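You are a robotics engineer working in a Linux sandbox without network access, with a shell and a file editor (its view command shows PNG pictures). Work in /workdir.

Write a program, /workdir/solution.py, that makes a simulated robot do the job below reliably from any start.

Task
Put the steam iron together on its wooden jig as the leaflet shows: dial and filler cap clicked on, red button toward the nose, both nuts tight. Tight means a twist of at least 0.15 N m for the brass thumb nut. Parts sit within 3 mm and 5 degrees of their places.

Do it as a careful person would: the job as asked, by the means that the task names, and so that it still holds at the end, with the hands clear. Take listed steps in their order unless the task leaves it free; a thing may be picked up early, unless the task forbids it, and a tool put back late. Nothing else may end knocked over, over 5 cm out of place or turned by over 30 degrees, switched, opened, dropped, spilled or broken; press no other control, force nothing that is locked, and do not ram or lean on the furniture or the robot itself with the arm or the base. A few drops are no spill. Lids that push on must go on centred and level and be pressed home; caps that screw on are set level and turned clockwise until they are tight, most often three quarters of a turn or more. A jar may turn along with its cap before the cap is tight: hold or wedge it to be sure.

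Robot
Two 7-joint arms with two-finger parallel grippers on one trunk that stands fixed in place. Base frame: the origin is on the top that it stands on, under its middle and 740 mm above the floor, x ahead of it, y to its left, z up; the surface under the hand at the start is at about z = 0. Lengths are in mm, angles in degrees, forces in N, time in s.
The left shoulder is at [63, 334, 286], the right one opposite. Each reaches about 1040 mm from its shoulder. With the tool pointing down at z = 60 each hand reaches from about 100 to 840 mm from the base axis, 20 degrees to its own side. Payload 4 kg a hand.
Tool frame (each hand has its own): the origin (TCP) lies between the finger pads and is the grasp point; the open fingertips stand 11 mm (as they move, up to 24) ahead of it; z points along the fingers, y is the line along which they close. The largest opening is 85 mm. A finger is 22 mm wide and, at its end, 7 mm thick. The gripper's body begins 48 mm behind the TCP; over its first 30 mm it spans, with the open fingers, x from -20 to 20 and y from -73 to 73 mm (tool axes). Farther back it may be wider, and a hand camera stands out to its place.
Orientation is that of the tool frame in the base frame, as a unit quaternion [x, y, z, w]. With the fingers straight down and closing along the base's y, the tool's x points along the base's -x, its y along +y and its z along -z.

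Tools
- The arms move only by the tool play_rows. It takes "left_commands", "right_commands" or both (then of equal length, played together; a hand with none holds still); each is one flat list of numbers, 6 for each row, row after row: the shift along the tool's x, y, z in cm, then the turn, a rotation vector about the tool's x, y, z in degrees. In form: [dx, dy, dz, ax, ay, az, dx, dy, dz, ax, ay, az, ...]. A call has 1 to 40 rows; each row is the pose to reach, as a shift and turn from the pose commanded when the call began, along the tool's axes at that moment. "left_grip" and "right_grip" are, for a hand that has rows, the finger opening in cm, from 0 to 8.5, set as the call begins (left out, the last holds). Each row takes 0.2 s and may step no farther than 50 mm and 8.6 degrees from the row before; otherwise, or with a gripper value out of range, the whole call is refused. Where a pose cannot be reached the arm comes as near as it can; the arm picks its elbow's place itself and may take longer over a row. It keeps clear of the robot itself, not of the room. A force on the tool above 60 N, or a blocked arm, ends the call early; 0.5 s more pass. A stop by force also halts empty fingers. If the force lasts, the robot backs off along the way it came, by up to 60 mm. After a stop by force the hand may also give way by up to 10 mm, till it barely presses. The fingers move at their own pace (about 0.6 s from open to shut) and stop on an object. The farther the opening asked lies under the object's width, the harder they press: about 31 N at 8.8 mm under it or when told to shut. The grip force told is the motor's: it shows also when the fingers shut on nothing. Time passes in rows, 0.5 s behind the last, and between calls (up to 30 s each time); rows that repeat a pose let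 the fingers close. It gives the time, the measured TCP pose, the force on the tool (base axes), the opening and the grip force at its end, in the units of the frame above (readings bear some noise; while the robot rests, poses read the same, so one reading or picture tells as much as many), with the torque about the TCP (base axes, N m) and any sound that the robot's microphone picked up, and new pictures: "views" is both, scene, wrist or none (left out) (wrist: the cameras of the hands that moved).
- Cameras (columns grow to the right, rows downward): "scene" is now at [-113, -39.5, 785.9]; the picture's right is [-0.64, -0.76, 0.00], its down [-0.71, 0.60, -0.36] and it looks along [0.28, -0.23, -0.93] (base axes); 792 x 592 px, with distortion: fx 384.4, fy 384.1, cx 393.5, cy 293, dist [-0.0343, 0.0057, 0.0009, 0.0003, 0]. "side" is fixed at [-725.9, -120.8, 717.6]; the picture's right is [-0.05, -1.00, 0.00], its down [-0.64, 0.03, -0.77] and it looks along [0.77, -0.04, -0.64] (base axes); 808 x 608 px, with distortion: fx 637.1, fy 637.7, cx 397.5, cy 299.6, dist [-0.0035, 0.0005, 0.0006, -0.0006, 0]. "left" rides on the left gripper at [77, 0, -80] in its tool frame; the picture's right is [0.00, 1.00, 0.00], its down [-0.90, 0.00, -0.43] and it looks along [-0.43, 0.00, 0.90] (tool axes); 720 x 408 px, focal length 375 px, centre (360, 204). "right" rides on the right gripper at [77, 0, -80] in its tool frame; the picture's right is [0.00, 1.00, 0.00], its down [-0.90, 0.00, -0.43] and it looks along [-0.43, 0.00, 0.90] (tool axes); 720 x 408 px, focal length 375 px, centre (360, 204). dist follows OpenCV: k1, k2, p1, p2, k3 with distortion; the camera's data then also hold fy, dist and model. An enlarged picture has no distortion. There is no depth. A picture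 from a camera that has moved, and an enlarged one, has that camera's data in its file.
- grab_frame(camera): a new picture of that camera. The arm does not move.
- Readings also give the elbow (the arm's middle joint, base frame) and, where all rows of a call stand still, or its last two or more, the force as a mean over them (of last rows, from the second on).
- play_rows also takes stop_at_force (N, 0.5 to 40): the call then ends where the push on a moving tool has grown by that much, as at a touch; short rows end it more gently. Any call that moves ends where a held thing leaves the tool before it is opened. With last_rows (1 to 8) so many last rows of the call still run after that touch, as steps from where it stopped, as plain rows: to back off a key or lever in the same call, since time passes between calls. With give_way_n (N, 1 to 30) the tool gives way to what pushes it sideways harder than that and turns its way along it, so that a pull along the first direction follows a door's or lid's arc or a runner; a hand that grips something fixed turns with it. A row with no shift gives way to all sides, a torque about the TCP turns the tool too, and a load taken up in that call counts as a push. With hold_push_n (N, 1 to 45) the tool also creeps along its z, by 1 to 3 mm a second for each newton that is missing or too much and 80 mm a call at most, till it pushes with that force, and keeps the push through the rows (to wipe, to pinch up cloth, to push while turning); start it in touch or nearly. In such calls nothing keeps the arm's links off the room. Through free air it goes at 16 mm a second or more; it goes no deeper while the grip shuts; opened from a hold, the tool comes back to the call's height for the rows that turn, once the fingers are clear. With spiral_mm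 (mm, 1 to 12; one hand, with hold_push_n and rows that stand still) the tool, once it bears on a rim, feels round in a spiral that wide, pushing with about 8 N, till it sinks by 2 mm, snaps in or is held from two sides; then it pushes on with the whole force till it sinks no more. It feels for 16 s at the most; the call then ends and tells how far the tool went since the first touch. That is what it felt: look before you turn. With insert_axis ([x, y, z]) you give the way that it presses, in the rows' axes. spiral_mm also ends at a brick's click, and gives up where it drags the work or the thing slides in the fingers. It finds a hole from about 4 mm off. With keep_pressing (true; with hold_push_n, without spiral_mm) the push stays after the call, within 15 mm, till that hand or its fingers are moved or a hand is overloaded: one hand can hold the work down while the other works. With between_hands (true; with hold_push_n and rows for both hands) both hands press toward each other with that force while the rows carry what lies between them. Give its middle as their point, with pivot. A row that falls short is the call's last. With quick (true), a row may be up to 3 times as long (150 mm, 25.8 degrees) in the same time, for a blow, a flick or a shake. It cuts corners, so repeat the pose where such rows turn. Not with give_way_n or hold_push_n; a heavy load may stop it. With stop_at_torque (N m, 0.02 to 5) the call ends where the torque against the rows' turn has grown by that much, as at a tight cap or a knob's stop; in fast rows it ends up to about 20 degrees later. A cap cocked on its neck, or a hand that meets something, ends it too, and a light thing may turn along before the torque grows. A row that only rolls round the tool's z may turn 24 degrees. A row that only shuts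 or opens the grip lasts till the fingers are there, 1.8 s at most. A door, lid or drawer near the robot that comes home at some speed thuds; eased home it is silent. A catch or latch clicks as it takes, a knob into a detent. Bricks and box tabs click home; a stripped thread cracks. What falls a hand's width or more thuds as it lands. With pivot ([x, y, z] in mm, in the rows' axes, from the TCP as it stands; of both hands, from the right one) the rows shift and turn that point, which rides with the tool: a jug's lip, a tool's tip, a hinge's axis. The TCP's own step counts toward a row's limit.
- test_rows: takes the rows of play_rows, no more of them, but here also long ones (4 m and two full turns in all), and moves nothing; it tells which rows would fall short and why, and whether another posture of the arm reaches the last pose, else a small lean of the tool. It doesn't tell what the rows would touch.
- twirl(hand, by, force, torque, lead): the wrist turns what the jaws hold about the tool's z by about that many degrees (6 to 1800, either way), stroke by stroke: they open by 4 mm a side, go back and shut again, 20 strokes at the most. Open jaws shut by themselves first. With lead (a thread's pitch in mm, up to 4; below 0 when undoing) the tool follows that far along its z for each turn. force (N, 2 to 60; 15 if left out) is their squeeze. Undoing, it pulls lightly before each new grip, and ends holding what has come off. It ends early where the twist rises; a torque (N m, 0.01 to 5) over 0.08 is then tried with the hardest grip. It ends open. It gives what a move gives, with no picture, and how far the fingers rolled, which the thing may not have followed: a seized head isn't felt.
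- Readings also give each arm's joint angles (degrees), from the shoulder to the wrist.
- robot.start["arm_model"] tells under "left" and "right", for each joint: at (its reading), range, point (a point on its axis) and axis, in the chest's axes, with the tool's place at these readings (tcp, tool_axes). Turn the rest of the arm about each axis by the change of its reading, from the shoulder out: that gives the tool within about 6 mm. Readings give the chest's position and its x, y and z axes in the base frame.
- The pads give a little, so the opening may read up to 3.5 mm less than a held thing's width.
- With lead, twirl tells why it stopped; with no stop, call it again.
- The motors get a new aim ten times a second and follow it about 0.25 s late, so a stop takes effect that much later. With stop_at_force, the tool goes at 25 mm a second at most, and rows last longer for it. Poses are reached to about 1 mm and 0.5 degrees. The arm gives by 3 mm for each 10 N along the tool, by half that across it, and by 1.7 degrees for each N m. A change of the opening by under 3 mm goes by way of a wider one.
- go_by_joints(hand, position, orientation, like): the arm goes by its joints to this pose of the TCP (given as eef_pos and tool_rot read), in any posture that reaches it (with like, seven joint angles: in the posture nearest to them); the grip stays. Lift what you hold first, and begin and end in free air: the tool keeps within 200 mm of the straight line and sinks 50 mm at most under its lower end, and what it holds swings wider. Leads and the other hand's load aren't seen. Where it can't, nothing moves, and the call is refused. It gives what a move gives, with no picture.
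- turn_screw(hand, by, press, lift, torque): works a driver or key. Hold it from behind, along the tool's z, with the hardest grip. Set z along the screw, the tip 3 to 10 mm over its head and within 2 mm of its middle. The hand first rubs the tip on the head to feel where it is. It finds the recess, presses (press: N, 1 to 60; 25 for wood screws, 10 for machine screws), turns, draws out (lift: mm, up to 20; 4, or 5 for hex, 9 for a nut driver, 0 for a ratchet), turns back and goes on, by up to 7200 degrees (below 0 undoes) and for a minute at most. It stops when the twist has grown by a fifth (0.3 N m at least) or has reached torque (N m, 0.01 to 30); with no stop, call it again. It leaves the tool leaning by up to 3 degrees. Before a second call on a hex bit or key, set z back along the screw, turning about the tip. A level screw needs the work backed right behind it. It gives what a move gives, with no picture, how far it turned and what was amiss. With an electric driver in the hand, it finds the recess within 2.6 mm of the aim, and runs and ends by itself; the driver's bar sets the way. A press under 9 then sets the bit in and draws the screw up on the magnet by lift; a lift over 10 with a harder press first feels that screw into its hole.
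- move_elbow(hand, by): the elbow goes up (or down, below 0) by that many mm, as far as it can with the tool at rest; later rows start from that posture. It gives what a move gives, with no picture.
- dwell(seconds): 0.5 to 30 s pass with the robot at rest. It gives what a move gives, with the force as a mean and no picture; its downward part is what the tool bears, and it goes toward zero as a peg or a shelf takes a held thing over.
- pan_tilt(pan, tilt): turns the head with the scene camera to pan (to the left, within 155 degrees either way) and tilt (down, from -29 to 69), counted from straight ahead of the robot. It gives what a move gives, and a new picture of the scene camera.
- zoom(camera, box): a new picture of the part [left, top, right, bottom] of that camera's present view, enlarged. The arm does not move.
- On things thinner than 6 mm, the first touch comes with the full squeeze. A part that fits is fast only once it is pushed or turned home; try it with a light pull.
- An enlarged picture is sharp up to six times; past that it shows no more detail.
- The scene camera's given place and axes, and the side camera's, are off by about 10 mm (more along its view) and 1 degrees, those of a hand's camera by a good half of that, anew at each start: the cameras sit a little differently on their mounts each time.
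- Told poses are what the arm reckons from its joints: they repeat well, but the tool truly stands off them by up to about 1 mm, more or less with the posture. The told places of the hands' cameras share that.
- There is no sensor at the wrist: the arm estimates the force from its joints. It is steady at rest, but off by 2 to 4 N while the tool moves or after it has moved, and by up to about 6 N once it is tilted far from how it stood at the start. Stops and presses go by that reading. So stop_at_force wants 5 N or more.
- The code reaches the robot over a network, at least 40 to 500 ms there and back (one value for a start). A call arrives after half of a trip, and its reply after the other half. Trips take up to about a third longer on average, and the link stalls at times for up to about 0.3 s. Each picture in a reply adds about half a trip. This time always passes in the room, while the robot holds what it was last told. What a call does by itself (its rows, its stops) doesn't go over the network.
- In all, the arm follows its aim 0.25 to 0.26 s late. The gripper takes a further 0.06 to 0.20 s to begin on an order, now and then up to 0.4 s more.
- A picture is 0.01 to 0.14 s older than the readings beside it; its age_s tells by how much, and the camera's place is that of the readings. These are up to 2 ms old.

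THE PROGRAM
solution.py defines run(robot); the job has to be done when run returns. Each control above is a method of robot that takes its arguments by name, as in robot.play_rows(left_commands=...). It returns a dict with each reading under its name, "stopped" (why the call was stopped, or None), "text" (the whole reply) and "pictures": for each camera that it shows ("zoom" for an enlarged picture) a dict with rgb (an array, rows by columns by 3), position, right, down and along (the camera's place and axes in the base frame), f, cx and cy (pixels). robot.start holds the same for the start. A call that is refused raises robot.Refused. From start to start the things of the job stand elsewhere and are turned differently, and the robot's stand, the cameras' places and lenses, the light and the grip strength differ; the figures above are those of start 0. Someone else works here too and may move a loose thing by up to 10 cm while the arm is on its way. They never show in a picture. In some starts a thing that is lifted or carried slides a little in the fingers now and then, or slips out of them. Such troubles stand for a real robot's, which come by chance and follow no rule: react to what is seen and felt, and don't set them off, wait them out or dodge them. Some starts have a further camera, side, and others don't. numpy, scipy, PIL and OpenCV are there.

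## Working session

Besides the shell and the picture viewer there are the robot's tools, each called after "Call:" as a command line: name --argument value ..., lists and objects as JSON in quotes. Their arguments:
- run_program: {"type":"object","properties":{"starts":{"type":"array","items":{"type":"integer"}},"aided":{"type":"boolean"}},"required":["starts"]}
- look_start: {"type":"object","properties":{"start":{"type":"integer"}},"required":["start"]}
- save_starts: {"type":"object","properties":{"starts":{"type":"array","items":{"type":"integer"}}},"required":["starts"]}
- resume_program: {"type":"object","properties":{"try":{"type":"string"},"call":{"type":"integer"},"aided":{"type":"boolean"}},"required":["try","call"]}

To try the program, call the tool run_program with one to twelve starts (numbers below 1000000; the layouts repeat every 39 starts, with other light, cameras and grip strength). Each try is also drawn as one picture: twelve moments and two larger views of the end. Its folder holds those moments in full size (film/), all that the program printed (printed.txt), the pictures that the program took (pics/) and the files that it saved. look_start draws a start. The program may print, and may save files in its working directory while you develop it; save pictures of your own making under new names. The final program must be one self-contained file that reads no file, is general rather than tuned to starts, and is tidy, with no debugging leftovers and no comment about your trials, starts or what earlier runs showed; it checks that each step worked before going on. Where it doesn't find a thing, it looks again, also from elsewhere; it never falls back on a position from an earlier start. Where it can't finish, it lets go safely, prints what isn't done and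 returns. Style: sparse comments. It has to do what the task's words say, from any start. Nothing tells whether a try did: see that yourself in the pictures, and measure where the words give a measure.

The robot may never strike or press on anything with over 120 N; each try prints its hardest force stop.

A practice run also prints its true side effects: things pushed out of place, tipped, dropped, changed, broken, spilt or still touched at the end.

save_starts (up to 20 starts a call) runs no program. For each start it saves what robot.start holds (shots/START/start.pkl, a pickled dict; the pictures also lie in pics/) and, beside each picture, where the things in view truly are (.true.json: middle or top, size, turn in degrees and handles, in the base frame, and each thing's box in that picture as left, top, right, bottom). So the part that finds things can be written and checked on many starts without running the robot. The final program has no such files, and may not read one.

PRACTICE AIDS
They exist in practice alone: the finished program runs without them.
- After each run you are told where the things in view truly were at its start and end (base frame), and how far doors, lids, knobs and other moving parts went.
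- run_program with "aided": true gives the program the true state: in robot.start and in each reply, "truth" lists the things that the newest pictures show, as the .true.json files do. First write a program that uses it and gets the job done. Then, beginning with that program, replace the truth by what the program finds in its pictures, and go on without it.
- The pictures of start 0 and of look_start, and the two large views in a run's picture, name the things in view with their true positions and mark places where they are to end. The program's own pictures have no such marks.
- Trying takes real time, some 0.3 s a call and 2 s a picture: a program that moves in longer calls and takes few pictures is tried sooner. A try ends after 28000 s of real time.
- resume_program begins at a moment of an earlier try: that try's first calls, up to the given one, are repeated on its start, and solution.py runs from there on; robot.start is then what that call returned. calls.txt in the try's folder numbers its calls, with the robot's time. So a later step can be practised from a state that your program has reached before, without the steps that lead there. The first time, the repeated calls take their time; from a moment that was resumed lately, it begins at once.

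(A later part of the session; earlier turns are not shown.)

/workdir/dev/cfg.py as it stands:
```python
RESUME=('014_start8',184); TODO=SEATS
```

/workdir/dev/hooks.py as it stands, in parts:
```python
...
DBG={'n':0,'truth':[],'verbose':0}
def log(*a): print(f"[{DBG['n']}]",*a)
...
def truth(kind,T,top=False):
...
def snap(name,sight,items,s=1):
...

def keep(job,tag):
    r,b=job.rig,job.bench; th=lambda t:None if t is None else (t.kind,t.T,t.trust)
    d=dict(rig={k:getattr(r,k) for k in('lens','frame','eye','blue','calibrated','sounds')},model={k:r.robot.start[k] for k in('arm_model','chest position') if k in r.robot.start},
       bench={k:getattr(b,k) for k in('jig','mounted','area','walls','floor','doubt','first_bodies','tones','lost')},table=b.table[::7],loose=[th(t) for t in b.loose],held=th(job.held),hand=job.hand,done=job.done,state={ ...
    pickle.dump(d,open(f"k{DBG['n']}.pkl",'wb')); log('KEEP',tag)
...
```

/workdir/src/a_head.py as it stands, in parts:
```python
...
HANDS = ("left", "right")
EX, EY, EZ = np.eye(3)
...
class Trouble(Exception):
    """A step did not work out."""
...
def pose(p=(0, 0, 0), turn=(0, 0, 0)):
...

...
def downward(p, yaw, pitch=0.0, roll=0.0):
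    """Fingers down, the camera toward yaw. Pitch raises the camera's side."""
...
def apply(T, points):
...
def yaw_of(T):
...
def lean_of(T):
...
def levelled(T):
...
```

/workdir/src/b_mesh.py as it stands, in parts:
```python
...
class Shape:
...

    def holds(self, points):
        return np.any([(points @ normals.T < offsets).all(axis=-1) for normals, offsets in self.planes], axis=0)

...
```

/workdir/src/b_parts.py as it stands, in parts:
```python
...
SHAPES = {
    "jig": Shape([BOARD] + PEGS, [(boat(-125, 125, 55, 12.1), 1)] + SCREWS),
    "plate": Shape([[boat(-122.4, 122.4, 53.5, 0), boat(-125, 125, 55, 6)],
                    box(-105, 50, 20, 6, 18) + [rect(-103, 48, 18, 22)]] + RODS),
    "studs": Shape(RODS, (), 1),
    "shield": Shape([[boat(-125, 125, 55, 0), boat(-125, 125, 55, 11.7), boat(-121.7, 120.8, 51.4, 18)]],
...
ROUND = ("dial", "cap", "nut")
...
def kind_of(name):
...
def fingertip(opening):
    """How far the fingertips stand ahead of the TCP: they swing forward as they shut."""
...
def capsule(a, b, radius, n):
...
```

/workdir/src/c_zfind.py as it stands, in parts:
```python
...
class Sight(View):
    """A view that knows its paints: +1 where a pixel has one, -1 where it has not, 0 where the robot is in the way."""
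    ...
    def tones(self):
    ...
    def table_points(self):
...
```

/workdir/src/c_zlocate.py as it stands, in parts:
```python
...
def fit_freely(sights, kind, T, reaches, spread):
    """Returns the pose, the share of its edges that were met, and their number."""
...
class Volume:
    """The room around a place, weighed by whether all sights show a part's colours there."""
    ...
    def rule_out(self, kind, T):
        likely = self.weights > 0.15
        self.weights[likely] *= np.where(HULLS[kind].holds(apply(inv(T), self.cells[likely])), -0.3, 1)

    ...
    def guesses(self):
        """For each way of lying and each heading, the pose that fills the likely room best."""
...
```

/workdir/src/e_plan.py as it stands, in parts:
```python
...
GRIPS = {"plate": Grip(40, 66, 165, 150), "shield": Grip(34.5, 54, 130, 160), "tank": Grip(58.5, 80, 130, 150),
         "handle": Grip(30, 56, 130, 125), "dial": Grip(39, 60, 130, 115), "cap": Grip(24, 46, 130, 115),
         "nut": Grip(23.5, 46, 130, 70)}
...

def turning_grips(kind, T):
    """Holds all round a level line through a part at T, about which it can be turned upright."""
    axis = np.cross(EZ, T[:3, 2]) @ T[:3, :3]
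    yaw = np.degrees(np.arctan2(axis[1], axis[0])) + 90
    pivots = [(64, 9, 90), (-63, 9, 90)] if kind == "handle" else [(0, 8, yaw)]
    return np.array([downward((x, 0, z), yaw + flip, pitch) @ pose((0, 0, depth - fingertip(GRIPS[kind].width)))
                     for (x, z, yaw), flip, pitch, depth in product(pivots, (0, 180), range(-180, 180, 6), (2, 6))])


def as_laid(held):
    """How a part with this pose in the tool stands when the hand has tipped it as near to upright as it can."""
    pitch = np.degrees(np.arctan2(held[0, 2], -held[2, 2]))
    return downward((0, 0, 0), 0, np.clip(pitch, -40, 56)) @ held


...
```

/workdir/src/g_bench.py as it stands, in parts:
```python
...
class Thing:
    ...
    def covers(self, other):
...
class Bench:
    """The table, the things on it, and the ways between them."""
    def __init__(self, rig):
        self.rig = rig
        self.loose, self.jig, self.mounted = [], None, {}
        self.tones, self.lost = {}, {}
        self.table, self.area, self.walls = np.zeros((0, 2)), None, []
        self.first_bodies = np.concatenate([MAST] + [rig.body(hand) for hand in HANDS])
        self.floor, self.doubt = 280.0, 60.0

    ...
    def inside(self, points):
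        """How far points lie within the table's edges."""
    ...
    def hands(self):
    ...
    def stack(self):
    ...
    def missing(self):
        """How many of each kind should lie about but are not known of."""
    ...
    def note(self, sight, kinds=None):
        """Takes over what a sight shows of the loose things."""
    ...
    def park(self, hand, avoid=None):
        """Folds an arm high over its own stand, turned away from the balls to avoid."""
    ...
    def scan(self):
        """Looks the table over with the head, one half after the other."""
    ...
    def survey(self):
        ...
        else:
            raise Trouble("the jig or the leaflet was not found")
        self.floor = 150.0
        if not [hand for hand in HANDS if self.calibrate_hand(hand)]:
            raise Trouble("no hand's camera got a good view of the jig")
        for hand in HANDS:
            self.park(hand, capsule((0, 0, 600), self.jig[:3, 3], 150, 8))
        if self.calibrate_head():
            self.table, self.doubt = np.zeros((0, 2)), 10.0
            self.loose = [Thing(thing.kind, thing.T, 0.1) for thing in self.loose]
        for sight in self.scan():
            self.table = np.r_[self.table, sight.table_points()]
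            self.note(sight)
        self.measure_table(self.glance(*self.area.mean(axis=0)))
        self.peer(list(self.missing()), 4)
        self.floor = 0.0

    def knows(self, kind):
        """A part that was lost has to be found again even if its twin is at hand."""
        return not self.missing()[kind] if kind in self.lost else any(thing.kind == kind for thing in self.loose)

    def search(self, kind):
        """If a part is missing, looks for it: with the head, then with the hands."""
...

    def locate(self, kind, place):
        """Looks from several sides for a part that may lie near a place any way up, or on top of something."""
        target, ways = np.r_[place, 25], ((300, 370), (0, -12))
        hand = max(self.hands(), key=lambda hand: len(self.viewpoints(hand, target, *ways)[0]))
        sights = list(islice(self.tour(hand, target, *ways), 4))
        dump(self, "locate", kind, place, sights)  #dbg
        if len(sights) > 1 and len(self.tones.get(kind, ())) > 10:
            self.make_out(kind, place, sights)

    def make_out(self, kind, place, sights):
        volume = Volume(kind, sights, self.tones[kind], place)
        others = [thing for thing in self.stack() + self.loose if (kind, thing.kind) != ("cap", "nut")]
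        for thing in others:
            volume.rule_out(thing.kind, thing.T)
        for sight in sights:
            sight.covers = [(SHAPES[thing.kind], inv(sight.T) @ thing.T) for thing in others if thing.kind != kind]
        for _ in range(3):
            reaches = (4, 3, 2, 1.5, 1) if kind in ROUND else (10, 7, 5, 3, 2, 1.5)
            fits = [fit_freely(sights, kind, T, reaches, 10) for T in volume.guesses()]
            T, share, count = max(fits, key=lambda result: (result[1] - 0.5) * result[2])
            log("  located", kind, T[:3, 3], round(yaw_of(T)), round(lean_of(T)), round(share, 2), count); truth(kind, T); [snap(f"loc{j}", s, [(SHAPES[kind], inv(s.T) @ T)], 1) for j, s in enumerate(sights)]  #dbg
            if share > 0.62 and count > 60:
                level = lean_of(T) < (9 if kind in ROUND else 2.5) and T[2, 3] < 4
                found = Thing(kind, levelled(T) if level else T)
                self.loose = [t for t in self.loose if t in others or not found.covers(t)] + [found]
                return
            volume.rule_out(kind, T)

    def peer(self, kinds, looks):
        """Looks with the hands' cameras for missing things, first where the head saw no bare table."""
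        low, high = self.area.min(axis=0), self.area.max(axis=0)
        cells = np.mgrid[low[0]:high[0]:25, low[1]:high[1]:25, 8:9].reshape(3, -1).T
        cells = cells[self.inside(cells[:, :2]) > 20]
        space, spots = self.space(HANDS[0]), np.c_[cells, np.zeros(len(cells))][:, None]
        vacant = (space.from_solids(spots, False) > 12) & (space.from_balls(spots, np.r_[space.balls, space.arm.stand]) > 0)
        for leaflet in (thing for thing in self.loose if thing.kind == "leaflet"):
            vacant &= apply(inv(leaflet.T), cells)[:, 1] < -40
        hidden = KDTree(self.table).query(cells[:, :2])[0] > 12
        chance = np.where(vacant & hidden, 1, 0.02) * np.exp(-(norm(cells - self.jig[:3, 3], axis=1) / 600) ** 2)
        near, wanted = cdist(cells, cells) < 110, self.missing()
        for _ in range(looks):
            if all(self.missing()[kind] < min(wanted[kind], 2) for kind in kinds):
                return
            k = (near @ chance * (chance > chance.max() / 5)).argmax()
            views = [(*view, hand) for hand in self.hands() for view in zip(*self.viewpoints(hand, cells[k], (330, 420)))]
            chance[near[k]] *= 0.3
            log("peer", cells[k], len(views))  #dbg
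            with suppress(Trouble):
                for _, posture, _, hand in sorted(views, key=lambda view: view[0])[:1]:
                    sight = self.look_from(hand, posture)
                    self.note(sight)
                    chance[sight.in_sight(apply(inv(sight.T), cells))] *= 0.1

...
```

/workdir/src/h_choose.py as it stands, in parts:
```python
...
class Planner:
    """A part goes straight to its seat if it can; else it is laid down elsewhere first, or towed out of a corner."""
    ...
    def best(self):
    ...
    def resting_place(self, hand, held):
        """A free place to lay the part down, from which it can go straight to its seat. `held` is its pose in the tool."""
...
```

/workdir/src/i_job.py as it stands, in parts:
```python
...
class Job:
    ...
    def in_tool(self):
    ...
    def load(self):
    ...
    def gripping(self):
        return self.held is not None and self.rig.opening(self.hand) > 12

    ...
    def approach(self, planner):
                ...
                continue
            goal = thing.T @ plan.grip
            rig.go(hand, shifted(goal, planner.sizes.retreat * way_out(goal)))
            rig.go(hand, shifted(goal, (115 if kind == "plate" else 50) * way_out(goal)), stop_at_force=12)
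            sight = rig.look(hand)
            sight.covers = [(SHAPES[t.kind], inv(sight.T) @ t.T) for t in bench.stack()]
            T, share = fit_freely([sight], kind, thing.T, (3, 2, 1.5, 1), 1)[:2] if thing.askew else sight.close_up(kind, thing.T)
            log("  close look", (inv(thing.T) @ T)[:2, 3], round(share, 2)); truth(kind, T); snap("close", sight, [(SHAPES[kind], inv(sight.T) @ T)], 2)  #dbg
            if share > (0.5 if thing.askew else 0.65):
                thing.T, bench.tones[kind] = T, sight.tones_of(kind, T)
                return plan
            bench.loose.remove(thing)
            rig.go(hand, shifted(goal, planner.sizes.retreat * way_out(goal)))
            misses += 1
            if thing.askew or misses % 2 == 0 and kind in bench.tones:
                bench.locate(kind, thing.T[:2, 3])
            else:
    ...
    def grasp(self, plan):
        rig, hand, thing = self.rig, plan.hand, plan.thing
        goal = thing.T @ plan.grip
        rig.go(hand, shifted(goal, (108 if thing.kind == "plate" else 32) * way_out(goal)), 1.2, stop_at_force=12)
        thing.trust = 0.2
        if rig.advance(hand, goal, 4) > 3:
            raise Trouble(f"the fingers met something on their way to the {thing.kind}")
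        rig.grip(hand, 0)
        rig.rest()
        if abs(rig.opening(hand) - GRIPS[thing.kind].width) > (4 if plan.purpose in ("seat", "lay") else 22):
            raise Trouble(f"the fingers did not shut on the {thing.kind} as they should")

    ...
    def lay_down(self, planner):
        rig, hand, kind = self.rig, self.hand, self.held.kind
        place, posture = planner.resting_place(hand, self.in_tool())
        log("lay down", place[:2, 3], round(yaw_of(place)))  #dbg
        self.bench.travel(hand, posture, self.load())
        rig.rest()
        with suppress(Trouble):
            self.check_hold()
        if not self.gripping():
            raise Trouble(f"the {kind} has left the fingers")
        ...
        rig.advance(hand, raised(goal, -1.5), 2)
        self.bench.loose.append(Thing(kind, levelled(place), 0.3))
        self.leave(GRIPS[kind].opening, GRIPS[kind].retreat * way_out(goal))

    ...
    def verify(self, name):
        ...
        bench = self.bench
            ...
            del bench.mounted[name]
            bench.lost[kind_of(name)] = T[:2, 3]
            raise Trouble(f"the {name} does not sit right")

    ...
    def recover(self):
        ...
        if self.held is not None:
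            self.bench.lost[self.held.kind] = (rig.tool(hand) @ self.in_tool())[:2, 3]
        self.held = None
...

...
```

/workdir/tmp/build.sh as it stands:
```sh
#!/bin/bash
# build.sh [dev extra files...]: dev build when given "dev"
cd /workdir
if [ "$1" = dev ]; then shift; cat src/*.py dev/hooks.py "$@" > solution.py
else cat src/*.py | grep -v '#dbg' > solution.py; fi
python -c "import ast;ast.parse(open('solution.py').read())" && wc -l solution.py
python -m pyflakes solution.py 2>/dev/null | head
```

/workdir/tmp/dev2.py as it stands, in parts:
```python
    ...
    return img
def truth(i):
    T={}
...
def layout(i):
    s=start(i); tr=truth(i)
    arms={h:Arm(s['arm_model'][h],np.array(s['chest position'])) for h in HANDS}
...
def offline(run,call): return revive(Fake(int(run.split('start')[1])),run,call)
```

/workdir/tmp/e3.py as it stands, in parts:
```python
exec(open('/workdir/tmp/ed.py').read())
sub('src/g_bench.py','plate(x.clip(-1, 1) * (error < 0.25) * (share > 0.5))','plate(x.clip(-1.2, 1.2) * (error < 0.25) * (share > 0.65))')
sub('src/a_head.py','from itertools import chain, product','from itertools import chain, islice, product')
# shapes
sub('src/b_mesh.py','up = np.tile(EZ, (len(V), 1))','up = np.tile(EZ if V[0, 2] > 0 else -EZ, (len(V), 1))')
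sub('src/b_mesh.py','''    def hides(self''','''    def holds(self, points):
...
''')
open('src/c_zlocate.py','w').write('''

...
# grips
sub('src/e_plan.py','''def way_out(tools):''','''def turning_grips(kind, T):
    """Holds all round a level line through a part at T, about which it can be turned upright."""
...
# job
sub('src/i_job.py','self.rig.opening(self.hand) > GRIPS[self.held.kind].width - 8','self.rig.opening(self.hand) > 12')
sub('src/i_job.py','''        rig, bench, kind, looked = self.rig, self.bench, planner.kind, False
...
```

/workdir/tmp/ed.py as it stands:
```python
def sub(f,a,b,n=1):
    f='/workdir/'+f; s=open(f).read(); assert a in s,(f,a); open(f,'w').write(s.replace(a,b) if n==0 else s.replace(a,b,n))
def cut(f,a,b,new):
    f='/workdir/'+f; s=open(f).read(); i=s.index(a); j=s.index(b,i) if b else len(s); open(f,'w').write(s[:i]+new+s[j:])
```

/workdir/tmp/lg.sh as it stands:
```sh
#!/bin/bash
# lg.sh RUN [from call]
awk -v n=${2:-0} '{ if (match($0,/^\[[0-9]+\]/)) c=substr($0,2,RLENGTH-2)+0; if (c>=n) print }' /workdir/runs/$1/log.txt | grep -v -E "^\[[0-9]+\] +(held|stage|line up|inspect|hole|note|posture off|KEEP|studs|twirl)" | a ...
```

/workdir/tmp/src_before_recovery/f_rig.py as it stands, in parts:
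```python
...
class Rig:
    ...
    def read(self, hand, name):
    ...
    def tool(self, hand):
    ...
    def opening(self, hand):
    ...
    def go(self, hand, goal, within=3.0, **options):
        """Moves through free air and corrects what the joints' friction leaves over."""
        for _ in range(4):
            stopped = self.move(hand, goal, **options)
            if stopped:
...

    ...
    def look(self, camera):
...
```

```bash
cd /workdir && tmp/lg.sh 017_start8; ls runs/017_start8 | grep -E "loc0.jpg|close.jpg"
```

```text
[184] plan dial seat right 0.7 [ 75.  37.  -0.  83.   0.  60. -95.] None
[190] plan dial seat right 0.2 [ 75.  37.  -0.  83.   0.  60. -95.] None
[193]   close look [-0.45 -0.13] 0.84
      TRUE [193.0, 177.0] -67.0 0 [0.0, 16.0] est [191.22 176.13   0.  ] 0.0 0.0
      TRUE [193.0, 177.0] -66.0 0 [0.0, 16.0] est [191.37 175.49   0.74] 0.1 0.1
      TRUE [192.0, 177.0] -66.0 0 [129.0, 146.0] est [191.52 175.43 130.81] 0.1 0.9
[207]  > play_rows {'right_grip': 5.3} t 362.1 [265.1  28.6 209.6] F [ 0.8 -1.4  0. ] w 52.8 0.0 | None |  / heard: thud
[208] FORCED DROP dial jig [264.26  27.37 210.55]
Setback: forced drop.
[217] plan dial seat left 2.9 [ 85.  30.   1.  97.  -6.  64. -21.] None
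[223] plan dial seat left 2.2 [ 83.  29.   2. 100. -10.  61. -36.] None
[226] plan dial seat left 2.1 [ 83.  29.   2. 100. -10.  61. -36.] None
[229]   close look [-0.34 -0.3 ] 0.93
      TRUE [64.0, -60.0] -74.0 0 [0.0, 16.0] est [ 61.75 -61.07   0.  ] -0.0 0.0
      TRUE [62.0, -61.0] -75.0 0 [0.0, 16.0] est [ 59.74 -62.31  -0.11] 0.0 0.1
      TRUE [73.0, -69.0] -75.0 0 [129.0, 146.0] est [ 70.81 -69.92 130.11] 0.0 0.8
      TRUE [311.0, 68.0] -90.0 1 [82.0, 99.0] est [308.91  67.05  83.43] -15.1 0.7
      TRUE [311.0, 68.0] -90.0 1 [65.0, 82.0] est [309.09  66.59  66.48] -15.0 0.7
[249]  > play_rows {'stop_at_force': 11} t 419.2 [311.7  66.6  91.5] F [ 0.9 -0.1  1.7] w 38.1 19.6 | row 12: FORCE;  |  / heard: snap / row 12: FORCE; 
[252] verify dial 0.91 [0.36 0.31 1.48] 0.91 0.23
      TRUE [311.0, 68.0] -90.0 0 [64.0, 80.0] est [309.45  66.63  66.32] -90.2 0.7
[252] plan cap seat left 0.5 [28. 29. -0. 97.  0. 54. -8.] None
[256] plan cap seat left 0.3 [28. 29. -0. 98.  0. 54. -8.] None
[259]   close look [-0.23 -0.28] 0.91
      TRUE [465.0, 118.0] -30.0 0 [0.0, 16.0] est [462.69 115.98   0.  ] -0.0 0.0
      TRUE [464.0, 116.0] -30.0 0 [0.0, 16.0] est [462.12 113.99   0.35] -0.1 0.0
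      TRUE [464.0, 115.0] -30.0 0 [130.0, 146.0] est [463.3  113.59 130.58] -0.1 0.3
[273]  > play_rows {'left_grip': 3.8} t 450.2 [308.4 -31.3 212.1] F [ 0.8 -0.2  1.2] w 38.1 0.1 | None |  / heard: thud
[274] FORCED DROP cap jig [308.76 -31.77 212.17]
Setback: forced drop.
[285] plan cap seat left 1.1 [ 68.  21.  -0. 112.   0.  48. -68.] None
[290] plan cap seat left 0.4 [ 68.  21.  -0. 112.   0.  48. -68.] None
[293]   close look [-0.87  0.22] 0.65
      TRUE [202.0, -22.0] -130.0 97 [-5.0, 29.0] est [198.72 -22.42   0.  ] 0.0 0.0
[295] plan cap seat left 0.4 [ 68.  21.  -0. 112.   0.  48. -68.] None
[298]   close look [-0.99 -0.14] 0.66
      TRUE [202.0, -22.0] -130.0 97 [-5.0, 29.0] est [198.52 -22.63   0.  ] -0.0 0.0
Setback: the fingers did not shut on the cap as they should.
[304] plan cap seat left 0.5 [ 68.  20.  -0. 112.   0.  47. -68.] None
[308] plan cap seat left 0.4 [ 68.  21.  -0. 112.   0.  48. -68.] None
[311]   close look [0.42 4.85] 0.6
      TRUE [204.0, -21.0] -167.0 97 [-5.0, 29.0] est [202.44 -19.12   0.  ] 0.0 0.0
[313] plan cap seat left 0.4 [ 68.  21.  -0. 112.   0.  48. -68.] None
[316]   close look [-0.09 -0.19] 0.51
      TRUE [204.0, -21.0] -167.0 97 [-5.0, 29.0] est [201.35 -24.19   0.  ] 0.0 0.0
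[330]   located cap [203.07 -29.43  13.15] 179 96 0.89 371
      TRUE [204.0, -21.0] -167.0 97 [-5.0, 29.0] est [203.07 -29.43  13.15] 178.9 95.9
Setback: the cap is out of reach.
Not done: cap, handle, nut 1, nut 2.
d193_close.jpg
d229_close.jpg
d259_close.jpg
d293_close.jpg
d298_close.jpg
d311_close.jpg
d316_close.jpg
d330_loc0.jpg
```

```bash
cd /workdir && python - <<'E'
import re,glob,collections
d=collections.defaultdict(list)
for f in glob.glob('runs/01[2-5]_*/log.txt'):
    k=None
    for l in open(f):
        m=re.search(r'plan (\w+)',l)
        if m: k=m.group(1)
        m=re.search(r'close look \[.*\] ([\d.]+)',l)
        if m: d[k].append(float(m.group(1)))
for k,v in d.items(): print(k,sorted(v)[:12],len(v))
E
python - <<'E'
import cv2,numpy as np
a=[cv2.imread(f'/workdir/runs/017_start8/{n}.jpg') for n in('d298_close','d330_loc0')]
a[0]=cv2.resize(a[0],(720,408)); cv2.imwrite('/workdir/tmp/a.png',np.hstack(a))
E
```

```text
plate [0.77, 0.8, 0.8, 0.8, 0.81, 0.81, 0.81, 0.82, 0.82, 0.83, 0.83, 0.83] 27
shield [0.2, 0.66, 0.71, 0.76, 0.76, 0.8, 0.82, 0.83, 0.83, 0.84, 0.86, 0.88] 43
tank [0.8, 0.8, 0.81, 0.82, 0.83, 0.83, 0.84, 0.84, 0.85, 0.85, 0.85, 0.85] 24
dial [0.82, 0.88, 0.88, 0.89, 0.89, 0.9, 0.91, 0.91, 0.92, 0.93, 0.93, 0.94] 17
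cap [0.13, 0.94, 0.97, 0.97, 0.97, 0.99, 0.99, 1.0, 1.0, 1.0, 1.0, 1.0] 18
handle [0.48, 0.67, 0.74, 0.75, 0.76, 0.81, 0.81, 0.83, 0.83, 0.84, 0.84, 0.84] 22
nut [0.84, 0.85, 0.86, 0.86, 0.86, 0.87, 0.88, 0.88, 0.88, 0.89, 0.89, 0.89] 30
```

View /workdir/tmp/a.png

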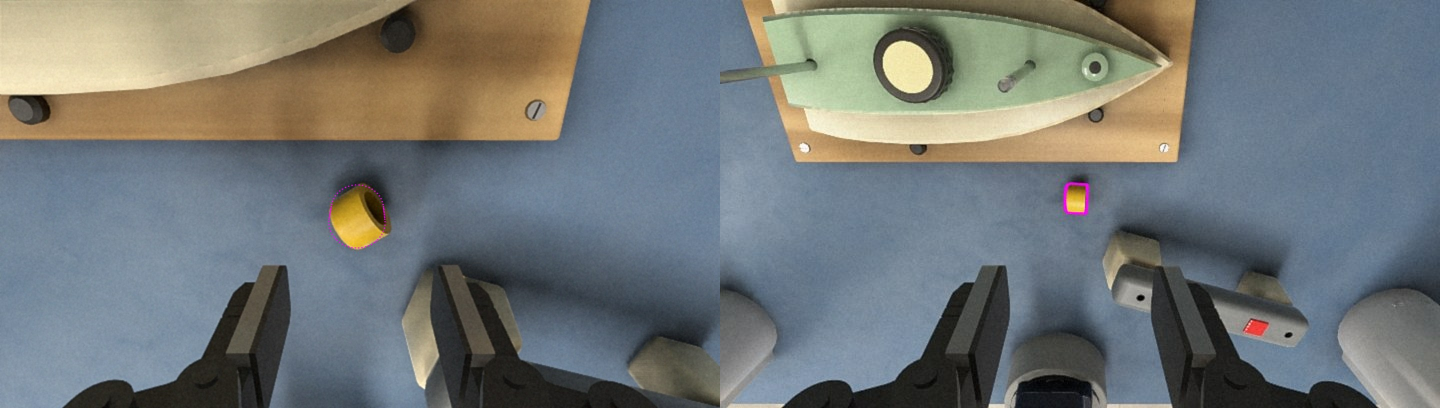

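```bash
cd /workdir && python - <<'E'
exec(open('tmp/ed.py').read())
cut('src/e_plan.py','def turning_grips','def as_laid','''def turning_grips(kind, T):
    """Holds all round a level line through a part at T, about which it can be turned upright; and holds from top to
    bottom, which only serve to get it out of a corner."""
    axis = np.cross(EZ, T[:3, 2]) @ T[:3, :3]
    pivots, waist = [(0, 8, np.degrees(np.arctan2(axis[1], axis[0])) + 90)], 8
    if kind == "handle":
        pivots, waist = [(64, 9, 90), (-63, 9, 90)], 54
    angles = range(-180, 180, 6)
    holds = [downward((x, 0, z), yaw + flip, pitch) for (x, z, yaw), flip, pitch in product(pivots, (0, 180), angles)]
    holds += [downward((0, 0, waist), yaw, 0, roll) for yaw, roll in product(angles, (90, -90))]
    return np.concatenate([holds @ pose((0, 0, depth - fingertip(GRIPS[kind].width))) for depth in (2, 6)])


''')
sub('src/i_job.py','self.rig.opening(self.hand) > 12','self.rig.opening(self.hand) > 7')
sub('src/i_job.py','if share > (0.5 if thing.askew else 0.65):','if share > (0.5 if thing.askew else 0.75 if kind in ROUND else 0.65):')
sub('src/i_job.py','''        if abs(rig.opening(hand) - GRIPS[thing.kind].width) > (4 if plan.purpose in ("seat", "lay") else 22):
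''','''        width, rough = rig.opening(hand), plan.purpose in ("tow", "rescue")
        if not (8 < width < plan.opening - 2 if rough else abs(width - GRIPS[thing.kind].width) < 4):
''')
E
cat > tmp/t13.py <<'E'
exec(open('/workdir/tmp/dev2.py').read())
j=offline('017_start8',330); b=j.bench; r=j.rig
print([(t.kind,t.askew) for t in b.loose])
P=Planner(b,'cap'); p=P.best(); print(p.cost,p.purpose,p.hand,p.posture); print(lean_of(as_laid(inv(p.grip))))
b.loose.remove(p.thing); T,q=P.resting_place(p.hand,inv(p.grip)); print(T,q)
b.loose.append(Thing('cap',T)); p=P.best(); print(p.cost,p.purpose,p.hand,p.posture); print(lean_of(as_laid(inv(p.grip))))
E
python tmp/t13.py
```

```text
Traceback (most recent call last):
  File "/workdir/tmp/t13.py", line 2, in <module>
    j=offline('017_start8',330); b=j.bench; r=j.rig
  File "<string>", line 88, in offline
  File "/workdir/dev/hooks.py", line 45, in revive
    d=pickle.load(open(f'/workdir/runs/{run}/k{call}.pkl','rb')); DBG['n']=call
                  ~~~~^^^^^^^^^^^^^^^^^^^^^^^^^^^^^^^^^^^^^^^^^
FileNotFoundError: [Errno 2] No such file or directory: '/workdir/runs/017_start8/k330.pkl'
```

```bash
cd /workdir && ls runs/017_start8/k*.pkl; sed -i 's/,330)/,331)/' tmp/t13.py; python tmp/t13.py
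```

```text
runs/017_start8/k184.pkl
runs/017_start8/k208.pkl
runs/017_start8/k210.pkl
runs/017_start8/k241.pkl
runs/017_start8/k252.pkl
runs/017_start8/k274.pkl
runs/017_start8/k276.pkl
runs/017_start8/k304.pkl
runs/017_start8/k331.pkl
runs/017_start8/k332.pkl
[('leaflet', np.False_), ('nut', np.False_), ('nut', np.False_), ('handle', np.False_), ('cap', np.True_)]
30.75758115447629 rescue left [ 59.96  15.84 -17.75 121.35  19.53  37.41  88.  ]
89.99999999999999
[[  -0.48    0.15   -0.87  297.5 ]
 [  -0.82    0.27    0.5  -201.67]
 [   0.31    0.95    0.     11.98]
 [   0.      0.      0.      1.  ]] [66.24 42.71 -0.05 69.74  0.03 67.55 53.72]
9.027667982476409 rescue left [ 72.98  31.57 -12.89 104.93  54.75  38.01  84.36]
3.99999999999995
```

```bash
cd /workdir && python - <<'E'
exec(open('tmp/ed.py').read())
sub('src/i_job.py','Thing(kind, levelled(place), 0.3))','Thing(kind, place if lean_of(place) > 60 else levelled(place), 0.3))')
E
tmp/build.sh dev dev/cfg.py dev/drops.py
```

```text
2055 solution.py
```

Call:
resume_program --try "014_start8" --call 184 --aided true

```text
start 8: the program ran to its end; ended at 763 s after 254 calls; force stops 0; side effects: none; picture: runs/018_start8/film.png
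truly, at the start (base frame, mm): sole plate middle [231.0, 454.0, 67.0], turned 106.0 degrees; cream heat shield middle [452.0, -334.0, 9.0], turned -23.0 degrees; green water tank middle [495.0, 455.0, 19.0], turned 84.0 degrees; grey handle middle [129.0, -127.0, 33.0], turned -107.0 degrees; black heat dial middle [193.0, 177.0, 8.0], turned -67.0 degrees; yellow filler cap middle [465.0, 118.0, 8.0], turned -30.0 degrees; brass thumb nut middle [480.0, -87.0, 7.0], turned 52.0 degrees; brass thumb nut middle [477.0, -29.0, 7.0], turned -93.0 degrees; leaflet middle [644.0, 15.0, 133.0], turned -84.0 degrees
truly, at the end (base frame, mm): sole plate middle [310.0, 40.0, 79.0], turned -90.0 degrees; cream heat shield middle [310.0, 41.0, 27.0], turned -90.0 degrees; green water tank middle [310.0, 42.0, 55.0], turned -90.0 degrees; grey handle middle [129.0, -127.0, 33.0], turned -107.0 degrees; black heat dial middle [310.0, 69.0, 72.0], turned -57.0 degrees; yellow filler cap middle [529.0, 67.0, 8.0], turned -60.0 degrees; brass thumb nut middle [263.0, -203.0, 7.0], turned 72.0 degrees; brass thumb nut middle [477.0, -29.0, 7.0], turned -93.0 degrees
forced drop. forced drop.     if 'was found' in str(e): raise RuntimeError(str(e)) RuntimeError: no cap was found 379s
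```

```bash
cd /workdir; tmp/lg.sh 018_start8 250
```

```text
[256]  > play_rows {'stop_at_force': 7} t 452.6 [ 433.7 -192.2   31.3] F [ 1.3 -2.1 -1.9] w 40.0 18.6 | row 17: FORCE;  |  / row 17: FORCE; 
[258] plan dial rescue right 10.2 [-10.  27.   8. 115. -44.  59. -43.] None
[264] plan dial rescue right 9.2 [-10.  27.   8. 115. -44.  59. -43.] None
[267]   close look [0.62 0.02] 0.96
      TRUE [434.0, -209.0] -1.0 90 [-6.0, 44.0] est [ 432.94 -202.71   19.82] 0.2 89.2
      TRUE [433.0, -209.0] -1.0 90 [154.0, 204.0] est [ 432.39 -202.96  179.7 ] 0.7 88.6
[275] lay down [ 432.5  -201.67] 43
[282]  > play_rows {'stop_at_force': 7} t 505.6 [ 433.9 -187.2   22.2] F [-0.6 -2.7 -0.4] w 40.0 19.7 | row 16: FORCE;  |  / row 16: FORCE; 
[283]  > play_rows {'stop_at_force': 7} t 506.8 [ 433.9 -187.    22.2] F [-0.2 -1.1 -1.5] w 40.0 19.9 | row 3: FORCE;  |  / row 3: FORCE; 
[285] plan dial seat right 0.7 [  19.   22.   -0.  109.    0.   48. -116.] None
[288] plan dial seat right 0.2 [  18.   22.   -0.  110.    0.   48. -119.] None
[291]   close look [-0.08  0.33] 0.95
      TRUE [434.0, -203.0] -72.0 0 [0.0, 16.0] est [ 432.59 -203.33    0.  ] -0.0 0.0
      TRUE [434.0, -203.0] -72.0 0 [0.0, 16.0] est [ 433.02 -203.84    1.21] -0.0 0.1
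      TRUE [434.0, -203.0] -72.0 0 [130.0, 146.0] est [ 432.73 -203.66  131.67] -0.1 0.8
      TRUE [310.0, 69.0] -57.0 1 [83.0, 99.0] est [308.87  67.1   84.25] 14.6 0.4
      TRUE [310.0, 69.0] -57.0 1 [65.0, 82.0] est [308.86  67.63  65.93] 14.6 0.7
[312]  > play_rows {'stop_at_force': 11} t 548.9 [310.   69.6  89.1] F [-1.1 -1.8  2.1] w 39.0 19.9 | row 11: FORCE;  |  / heard: snap / row 11: FORCE; 
[315] verify dial 0.95 [ 0.15 -0.09  1.46] 1.5 -0.13
      TRUE [310.0, 69.0] -57.0 0 [64.0, 80.0] est [308.89  67.29  66.28] -90.3 1.0
[315] plan cap seat right 0.6 [  48.   47.   -0.   63.    0.   70. -128.] None
[320] plan cap seat right 0.4 [  48.   47.   -0.   63.    0.   70. -128.] None
[323]   close look [-0.07 -0.07] 1.0
      TRUE [465.0, 118.0] -30.0 0 [0.0, 16.0] est [463.1  116.92   0.  ] -0.0 0.0
      TRUE [465.0, 118.0] -30.0 0 [0.0, 16.0] est [463.43 116.71   0.39] 0.1 0.1
      TRUE [464.0, 117.0] -30.0 0 [130.0, 146.0] est [463.06 116.09 130.96] 0.1 0.7
[336]  > play_rows {'right_grip': 3.8} t 583.2 [326.3 -41.7 211.6] F [-0.2 -1.3 -0.8] w 38.1 0.1 | None |  / heard: thud
[337] FORCED DROP cap jig [324.91 -42.46 212.1 ]
Setback: forced drop.
[359]   located cap [474.69 -32.53  -0.15] -35 25 0.58 252
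      TRUE [529.0, 67.0] -60.0 180 [0.0, 16.0] est [474.69 -32.53  -0.15] -35.0 25.3
[359]   located cap [483.19 -88.28  -2.72] 42 21 0.64 225
      TRUE [529.0, 67.0] -60.0 180 [0.0, 16.0] est [483.19 -88.28  -2.72] 42.5 21.1
[359] plan cap rescue left 7.4 [ 50.  37.  -3.  86.  18.  48. -44.] None
[363] plan cap rescue left 7.1 [ 50.  37.  -3.  86.  18.  48. -44.] None
[366]   close look [-1.6   0.35] 0.54
      TRUE [529.0, 67.0] -60.0 180 [0.0, 16.0] est [481.64 -89.04  -2.7 ] 42.4 21.0
      TRUE [529.0, 67.0] -60.0 180 [0.0, 16.0] est [476.29 -86.77 151.29] 45.3 35.6
[373] lay down [ 252.5  -201.67] 60
[382] plan cap seat left 0.6 [ 70.  42.  -0.  73.   0.  65. -30.] None
[392] peer [137.5  498.33   8.  ] 52
[396] peer [ 137.5  -501.67    8.  ] 34
[400] peer [287.5  648.33   8.  ] 40
[404] peer [62.5  -1.67  8.  ] 70
[409] peer [112.5  323.33   8.  ] 29
[415] peer [ 237.5  -501.67    8.  ] 43
[419] peer [  37.5  -376.67    8.  ] 12
[422] peer [ 12.5  -51.67   8.  ] 63
[426] peer [112.5  323.33   8.  ] 29
[430] peer [  37.5  -376.67    8.  ] 12
Traceback (most recent call last):
  File "solution.py", line 2027, in once
    try: search(kind)
         ~~~~~~^^^^^^
  File "solution.py", line 1270, in search
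    raise Trouble(f"no {kind} was found")
<run_path>.Trouble: no cap was found

During handling of the above exception, another exception occurred:

Traceback (most recent call last):
  File "solution.py", line 2052, in run
    try: j.run()
         ~~~~~^^
  File "solution.py", line 1953, in run
    self.persist(self.step, name)
    ~~~~~~~~~~~~^^^^^^^^^^^^^^^^^
  File "solution.py", line 1943, in persist
    return action(*arguments)
  File "solution.py", line 2025, in <lambda>
    j.step=lambda name: None if name in j.done else step(name)
                                                    ~~~~^^^^^^
  File "solution.py", line 1912, in step
    self.mount(name)
    ~~~~~~~~~~^^^^^^
  File "solution.py", line 1843, in mount
    plan = self.approach(planner)
  File "solution.py", line 1630, in approach
    bench.search(kind)
    ~~~~~~~~~~~~^^^^^^
  File "solution.py", line 2029, in once
    if 'was found' in str(e): raise RuntimeError(str(e))
                              ^^^^^^^^^^^^^^^^^^^^^^^^^^
RuntimeError: no cap was found
```

```bash
cd /workdir && python - <<'E'
exec(open('tmp/ed.py').read())
cut('src/g_bench.py','    def knows(self','    def locate','''    def lose(self, kind, place):
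        self.lost[kind] = place
        self.astray.add(kind)

    def knows(self, kind):
        """A part that was just lost is sought even if its twin is at hand: it may lie in the way."""
        return not self.missing()[kind] if kind in self.astray else any(thing.kind == kind for thing in self.loose)

    def search(self, kind):
        """If a part is missing, looks for it: with the head, then with the hands."""
        if self.knows(kind):
            return
        self.floor, self.table = 150.0, np.zeros((0, 2))
        try:
            for hand in HANDS:
                self.park(hand, capsule((0, 0, 600), self.jig[:3, 3], 150, 8))
            for sight in self.scan():
                self.table = np.r_[self.table, sight.table_points()]
                self.note(sight)
            for shift in sorted(product((0, 280, -280), repeat=2), key=norm) if kind in self.lost else ():
                if not self.knows(kind) and self.inside(self.lost[kind] + shift) > -100:
                    self.locate(kind, self.lost[kind] + shift)
            if not self.knows(kind):
                self.peer([kind], 10)
        finally:
            self.floor = 0.0
        self.astray.discard(kind)
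        if not self.knows(kind):
            raise Trouble(f"no {kind} was found")

''')
sub('src/g_bench.py','self.tones, self.lost = {}, {}','self.tones, self.lost, self.astray = {}, {}, set()')
sub('src/i_job.py','bench.lost[kind_of(name)] = T[:2, 3]','bench.lose(kind_of(name), T[:2, 3])')
sub('src/i_job.py','self.bench.lost[self.held.kind] = (rig.tool(hand) @ self.in_tool())[:2, 3]','self.bench.lose(self.held.kind, (rig.tool(hand) @ self.in_tool())[:2, 3])')
sub('dev/hooks.py',"'tones','lost')","'tones','lost','astray')")
cut('src/g_bench.py','    def make_out','    def peer','''    def make_out(self, kind, place, sights):
        """An overturned cap may have passed for a nut, so nuts have to bear a closer look."""
        reaches = (4, 3, 2, 1.5, 1) if kind in ROUND else (10, 7, 5, 3, 2, 1.5)
        others = [thing for thing in self.stack() + self.loose
                  if (kind, thing.kind) != ("cap", "nut") or fit_freely(sights, "nut", thing.T, reaches, 2)[1] > 0.75]
        volume = Volume(kind, sights, self.tones[kind], place)
        for thing in others:
            volume.rule_out(thing.kind, thing.T)
        for sight in sights:
            sight.covers = [(SHAPES[thing.kind], inv(sight.T) @ thing.T) for thing in others if thing.kind != kind]
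        for _ in range(3):
            fits = [fit_freely(sights, kind, T, reaches, 10) for T in volume.guesses()]
            T, share, count = max(fits, key=lambda result: (result[1] - 0.5) * result[2])
            log("  located", kind, T[:3, 3], round(yaw_of(T)), round(lean_of(T)), round(share, 2), count); truth(kind, T); [snap(f"loc{j}", s, [(SHAPES[kind], inv(s.T) @ T)], 1) for j, s in enumerate(sights)]  #dbg
            if share > (0.72 if kind in ROUND else 0.62) and count > 60:
                level = lean_of(T) < (9 if kind in ROUND else 2.5) and T[2, 3] < 4
                found = Thing(kind, levelled(T) if level else T)
                self.loose = [t for t in self.loose if t in others or not found.covers(t)] + [found]
                return
            volume.rule_out(kind, T)

''')
E
cat > tmp/loc.py <<'E'
exec(open('/workdir/tmp/dev2.py').read())
def undump(f):
    d=pickle.load(open(f,'rb')); S=[]
    for s in d['sights']:
        v=Sight(dict(f=s['f'],cx=s['centre'][0]+.5,cy=s['centre'][1]+.5,right=s['T'][:3,0],down=s['T'][:3,1],along=s['T'][:3,2],position=s['T'][:3,3],rgb=cv2.imdecode(s['jpg'],1)),s['blue'])
        v.depth=cv2.imdecode(s['depth'],-1).astype(np.float32); S.append(v)
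    b=Bench.__new__(Bench); b.jig=d['jig']; b.mounted=d['mounted']; b.loose=[Thing(*t) for t in d['loose']]; b.tones={d['kind']:d['tones']}
    DBG['truth']=d['truth']; return d,b,S
if __name__=='__main__':
    os.makedirs('/workdir/tmp/o',exist_ok=True)
    for f in map(os.path.abspath,sys.argv[1:]):
        d,b,S=undump(f); cwd=os.getcwd(); os.chdir('/workdir/tmp/o'); t=time.time(); print(f[14:],d['place'])
        print('  nuts',[(t.T[:2,3].round(),)+fit_freely(S,'nut',t.T,(4,3,2,1.5,1),2)[1:] for t in b.loose if t.kind=='nut'])
        b.make_out(d['kind'],d['place'],S); print('  ',round(time.time()-t,1),'s'); os.chdir(cwd)
E
python tmp/loc.py runs/018_start8/L*.pkl runs/017_start8/L*.pkl; python - <<'E'
import cv2,numpy as np
a=[cv2.imread(f'/workdir/runs/018_start8/d359_loc{j}.jpg') for j in range(4)]
cv2.imwrite('/workdir/tmp/a.png',np.vstack([np.hstack(a[:2]),np.hstack(a[2:])]))
E
```

```text
018_start8/L0232_dial.pkl [119.76 128.89]
  nuts [(array([478., -89.]), np.float64(0.0), 0), (array([476., -32.]), np.float64(0.9444444444444444), 18)]
[0]   located dial [146.19 112.37  16.36] -138 179 0.96 566Traceback (most recent call last):
  File "/workdir/tmp/loc.py", line 14, in <module>
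    b.make_out(d['kind'],d['place'],S); print('  ',round(time.time()-t,1),'s'); os.chdir(cwd)
    ~~~~~~~~~~^^^^^^^^^^^^^^^^^^^^^^^^
  File "/workdir/src/g_bench.py", line 254, in make_out
    log("  located", kind, T[:3, 3], round(yaw_of(T)), round(lean_of(T)), round(share, 2), count); truth(kind, T); [snap(f"loc{j}", s, [(SHAPES[kind], inv(s.T) @ T)], 1) for j, s in enumerate(sights)]  #dbg
                                                                                                   ~~~~~^^^^^^^^^
TypeError: truth() takes 1 positional argument but 2 were given
```

View /workdir/tmp/a.png

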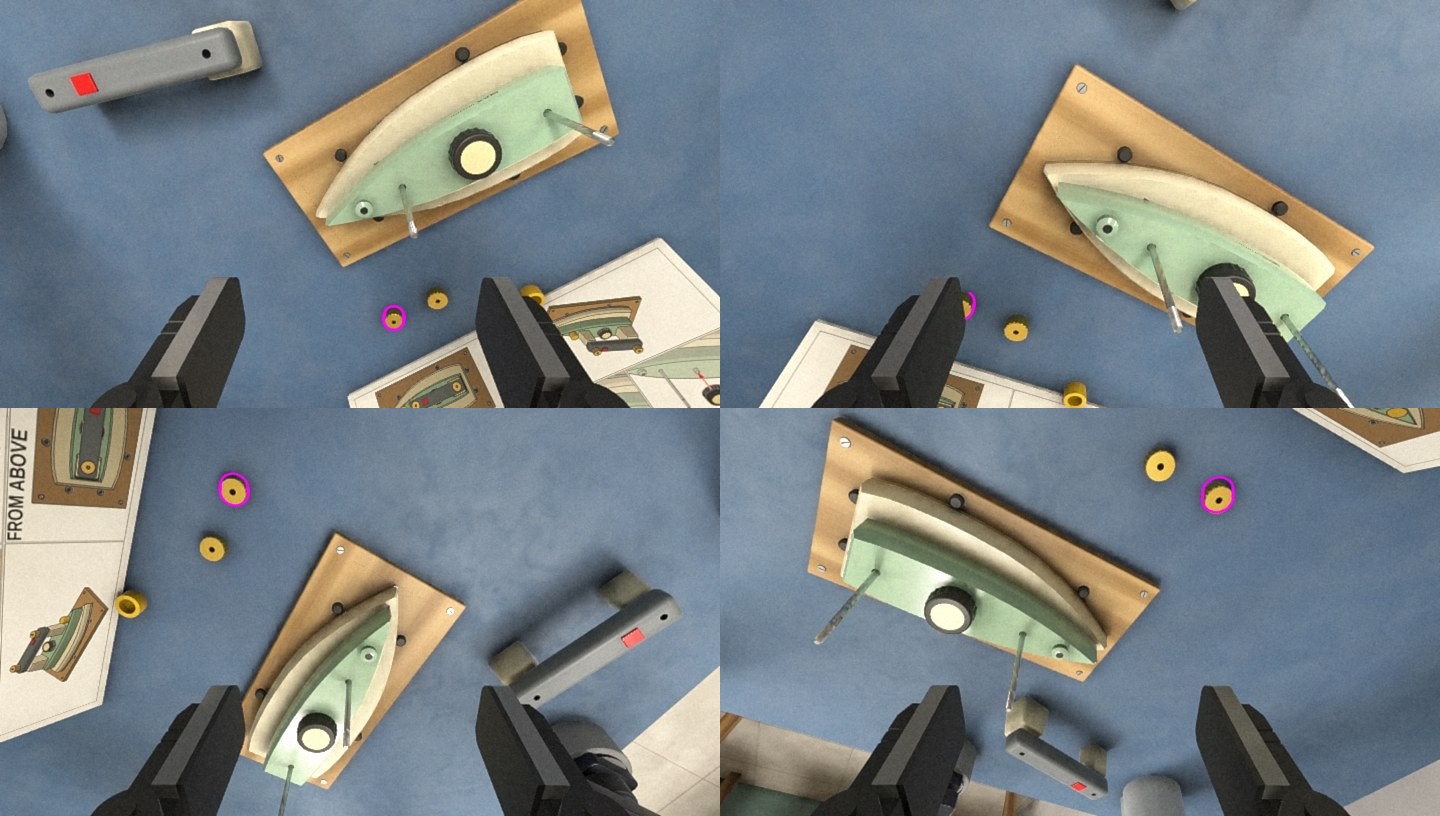

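```bash
cd /workdir && sed -i 's/^def truth(i):/def truths(i):/; s/tr=truth(i)/tr=truths(i)/' tmp/dev2.py && python tmp/loc.py runs/018_start8/L*.pkl runs/017_start8/L*.pkl; cat > tmp/t13.py <<'E'
exec(open('/workdir/tmp/dev2.py').read())
j=offline('018_start8',337); b=j.bench; r=j.rig
print([(t.kind,t.T[:2,3]) for t in b.loose])
for dx in (0,-5,-10):
  th=Thing('cap',pose((527.5+dx,65.5,16),(180,0,0))); b.loose.append(th)
  print(apply(inv(b.loose[0].T),th.T[:3,3]))
  P=Planner(b,'cap')
  try:
    p=P.best(); print(p.cost,p.purpose,p.hand,p.posture); print(lean_of(as_laid(inv(p.grip))))
  except Trouble as e: print(e)
  b.loose.remove(th)
E
python tmp/t13.py
```

```text
018_start8/L0232_dial.pkl [119.76 128.89]
  nuts [(array([478., -89.]), np.float64(0.0), 0), (array([476., -32.]), np.float64(0.9444444444444444), 18)]
[0]   located dial [146.19 112.37  16.36] -138 179 0.96 566
      TRUE [147.0, 113.0] -153.0 180 [0.0, 16.0] est [146.19 112.37  16.36] -137.9 179.4
   5.2 s
018_start8/L0359_cap.pkl [325.55 -43.38]
  nuts [(array([476., -32.]), np.float64(0.9287054409005628), 533), (array([478., -91.]), np.float64(0.9202733485193622), 439)]
[0]   located cap [470.56 -24.38  11.12] 24 90 0.48 292
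      TRUE [529.0, 67.0] -60.0 180 [0.0, 16.0] est [470.56 -24.38  11.12] 24.1 90.2
[0]   located cap [528.69  66.92  15.86] -86 178 0.99 213
      TRUE [529.0, 67.0] -60.0 180 [0.0, 16.0] est [528.69  66.92  15.86] -86.1 178.2
   6.2 s
017_start8/L0330_cap.pkl [201.44 -24.  ]
  nuts [(array([478., -88.]), np.float64(0.8455882352941176), 136), (array([476., -32.]), np.float64(0.782608695652174), 253)]
[0]   located cap [203.13 -29.43  13.14] 179 96 0.89 372
      TRUE [204.0, -21.0] -167.0 97 [-5.0, 29.0] est [203.13 -29.43  13.14] 178.8 95.9
   3.9 s
[('nut', array([475.96, -31.55])), ('nut', array([478.43, -90.64])), ('leaflet', array([643.28,  12.37])), ('handle', array([ 126.96, -130.36]))]
[51.54 97.05 16.  ]
the cap is out of reach
[46.54 97.05 16.  ]
the cap is out of reach
[41.54 97.05 16.  ]
the cap is out of reach
```

```bash
cd /workdir && python - <<'E'
exec(open('tmp/ed.py').read())
sub('src/e_plan.py','''    pivots, waist = [(0, 8, np.degrees(np.arctan2(axis[1], axis[0])) + 90)], 8
''','''    yaws = range(0, 180, 30) if lean_of(T) > 160 else [np.degrees(np.arctan2(axis[1], axis[0])) + 90]
    pivots, waist = [(0, 8, yaw) for yaw in yaws], 8
''')
sub('src/g_bench.py','np.zeros((0, 2)), 10.0','np.zeros((0, 2)), 6.0')
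sub('src/g_bench.py','''        for _ in range(3):
            fits =''','''        for _ in range(4):
            fits =''')
sub('src/c_zlocate.py','''HULLS[kind].holds(apply(inv(T), self.cells[likely])), -0.3, 1)''','''HULLS[kind].holds(apply(inv(T), self.cells[likely]), 4 * (kind in ROUND)), -0.3, 1)''')
sub('src/b_mesh.py','''    def holds(self, points):
        return np.any([(points @ normals.T < offsets).all''','''    def holds(self, points, margin=0.0):
        return np.any([(points @ normals.T < offsets + margin).all''')
E
sed -i 's/^for dx in/b.doubt=6\nfor dx in/' tmp/t13.py; python tmp/t13.py;  python tmp/loc.py runs/018_start8/L0359*.pkl; echo "RESUME=('014_start8',184); TODO=list(SEATS)[4:]" > dev/cfg.py && tmp/build.sh dev dev/cfg.py dev/drops.py
```

```text
[('nut', array([475.96, -31.55])), ('nut', array([478.43, -90.64])), ('leaflet', array([643.28,  12.37])), ('handle', array([ 126.96, -130.36]))]
[51.54 97.05 16.  ]
29.815125549727707 rescue left [ 51.77  26.2    4.65 121.64  75.54  24.71  63.33]
88.00000000000001
[46.54 97.05 16.  ]
29.438987710926977 rescue left [ 55.78  38.31  -6.19 101.95  57.73  58.02  49.09]
81.99999999999997
[41.54 97.05 16.  ]
29.625248304534562 rescue left [ 56.29  38.09  -6.22 102.45  57.6   58.14  48.55]
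81.99999999999997
018_start8/L0359_cap.pkl [325.55 -43.38]
  nuts [(array([476., -32.]), np.float64(0.9287054409005628), 533), (array([478., -91.]), np.float64(0.9202733485193622), 439)]
[0]   located cap [528.7   66.93  15.84] 87 178 0.99 214
      TRUE [529.0, 67.0] -60.0 180 [0.0, 16.0] est [528.7   66.93  15.84] 87.5 178.3
   3.1 s
2062 solution.py
```

Call:
resume_program --try "014_start8" --call 184 --aided true

```text
start 8: the program ran to its end; ended at 1073 s after 494 calls; force stops 0; side effects: none; picture: runs/019_start8/film.png
truly, at the start (base frame, mm): sole plate middle [231.0, 454.0, 67.0], turned 106.0 degrees; cream heat shield middle [452.0, -334.0, 9.0], turned -23.0 degrees; green water tank middle [495.0, 455.0, 19.0], turned 84.0 degrees; grey handle middle [129.0, -127.0, 33.0], turned -107.0 degrees; black heat dial middle [193.0, 177.0, 8.0], turned -67.0 degrees; yellow filler cap middle [465.0, 118.0, 8.0], turned -30.0 degrees; brass thumb nut middle [480.0, -87.0, 7.0], turned 52.0 degrees; brass thumb nut middle [477.0, -29.0, 7.0], turned -93.0 degrees; leaflet middle [644.0, 15.0, 133.0], turned -84.0 degrees
truly, at the end (base frame, mm): sole plate middle [310.0, 40.0, 79.0], turned -90.0 degrees; cream heat shield middle [310.0, 41.0, 27.0], turned -90.0 degrees; green water tank middle [310.0, 42.0, 55.0], turned -89.0 degrees; grey handle middle [129.0, -127.0, 33.0], turned -107.0 degrees; black heat dial middle [310.0, 69.0, 72.0], turned -96.0 degrees; yellow filler cap middle [389.0, -201.0, 8.0], turned -42.0 degrees; brass thumb nut middle [480.0, -87.0, 7.0], turned 52.0 degrees; brass thumb nut middle [477.0, -29.0, 7.0], turned -93.0 degrees
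forced drop. the cap does not go onto its seat. the cap does not go onto its seat. the cap does not go onto its seat. the cap does not go onto its seat. Not done: cap, handle, nut 1, nut 2. 865s
```

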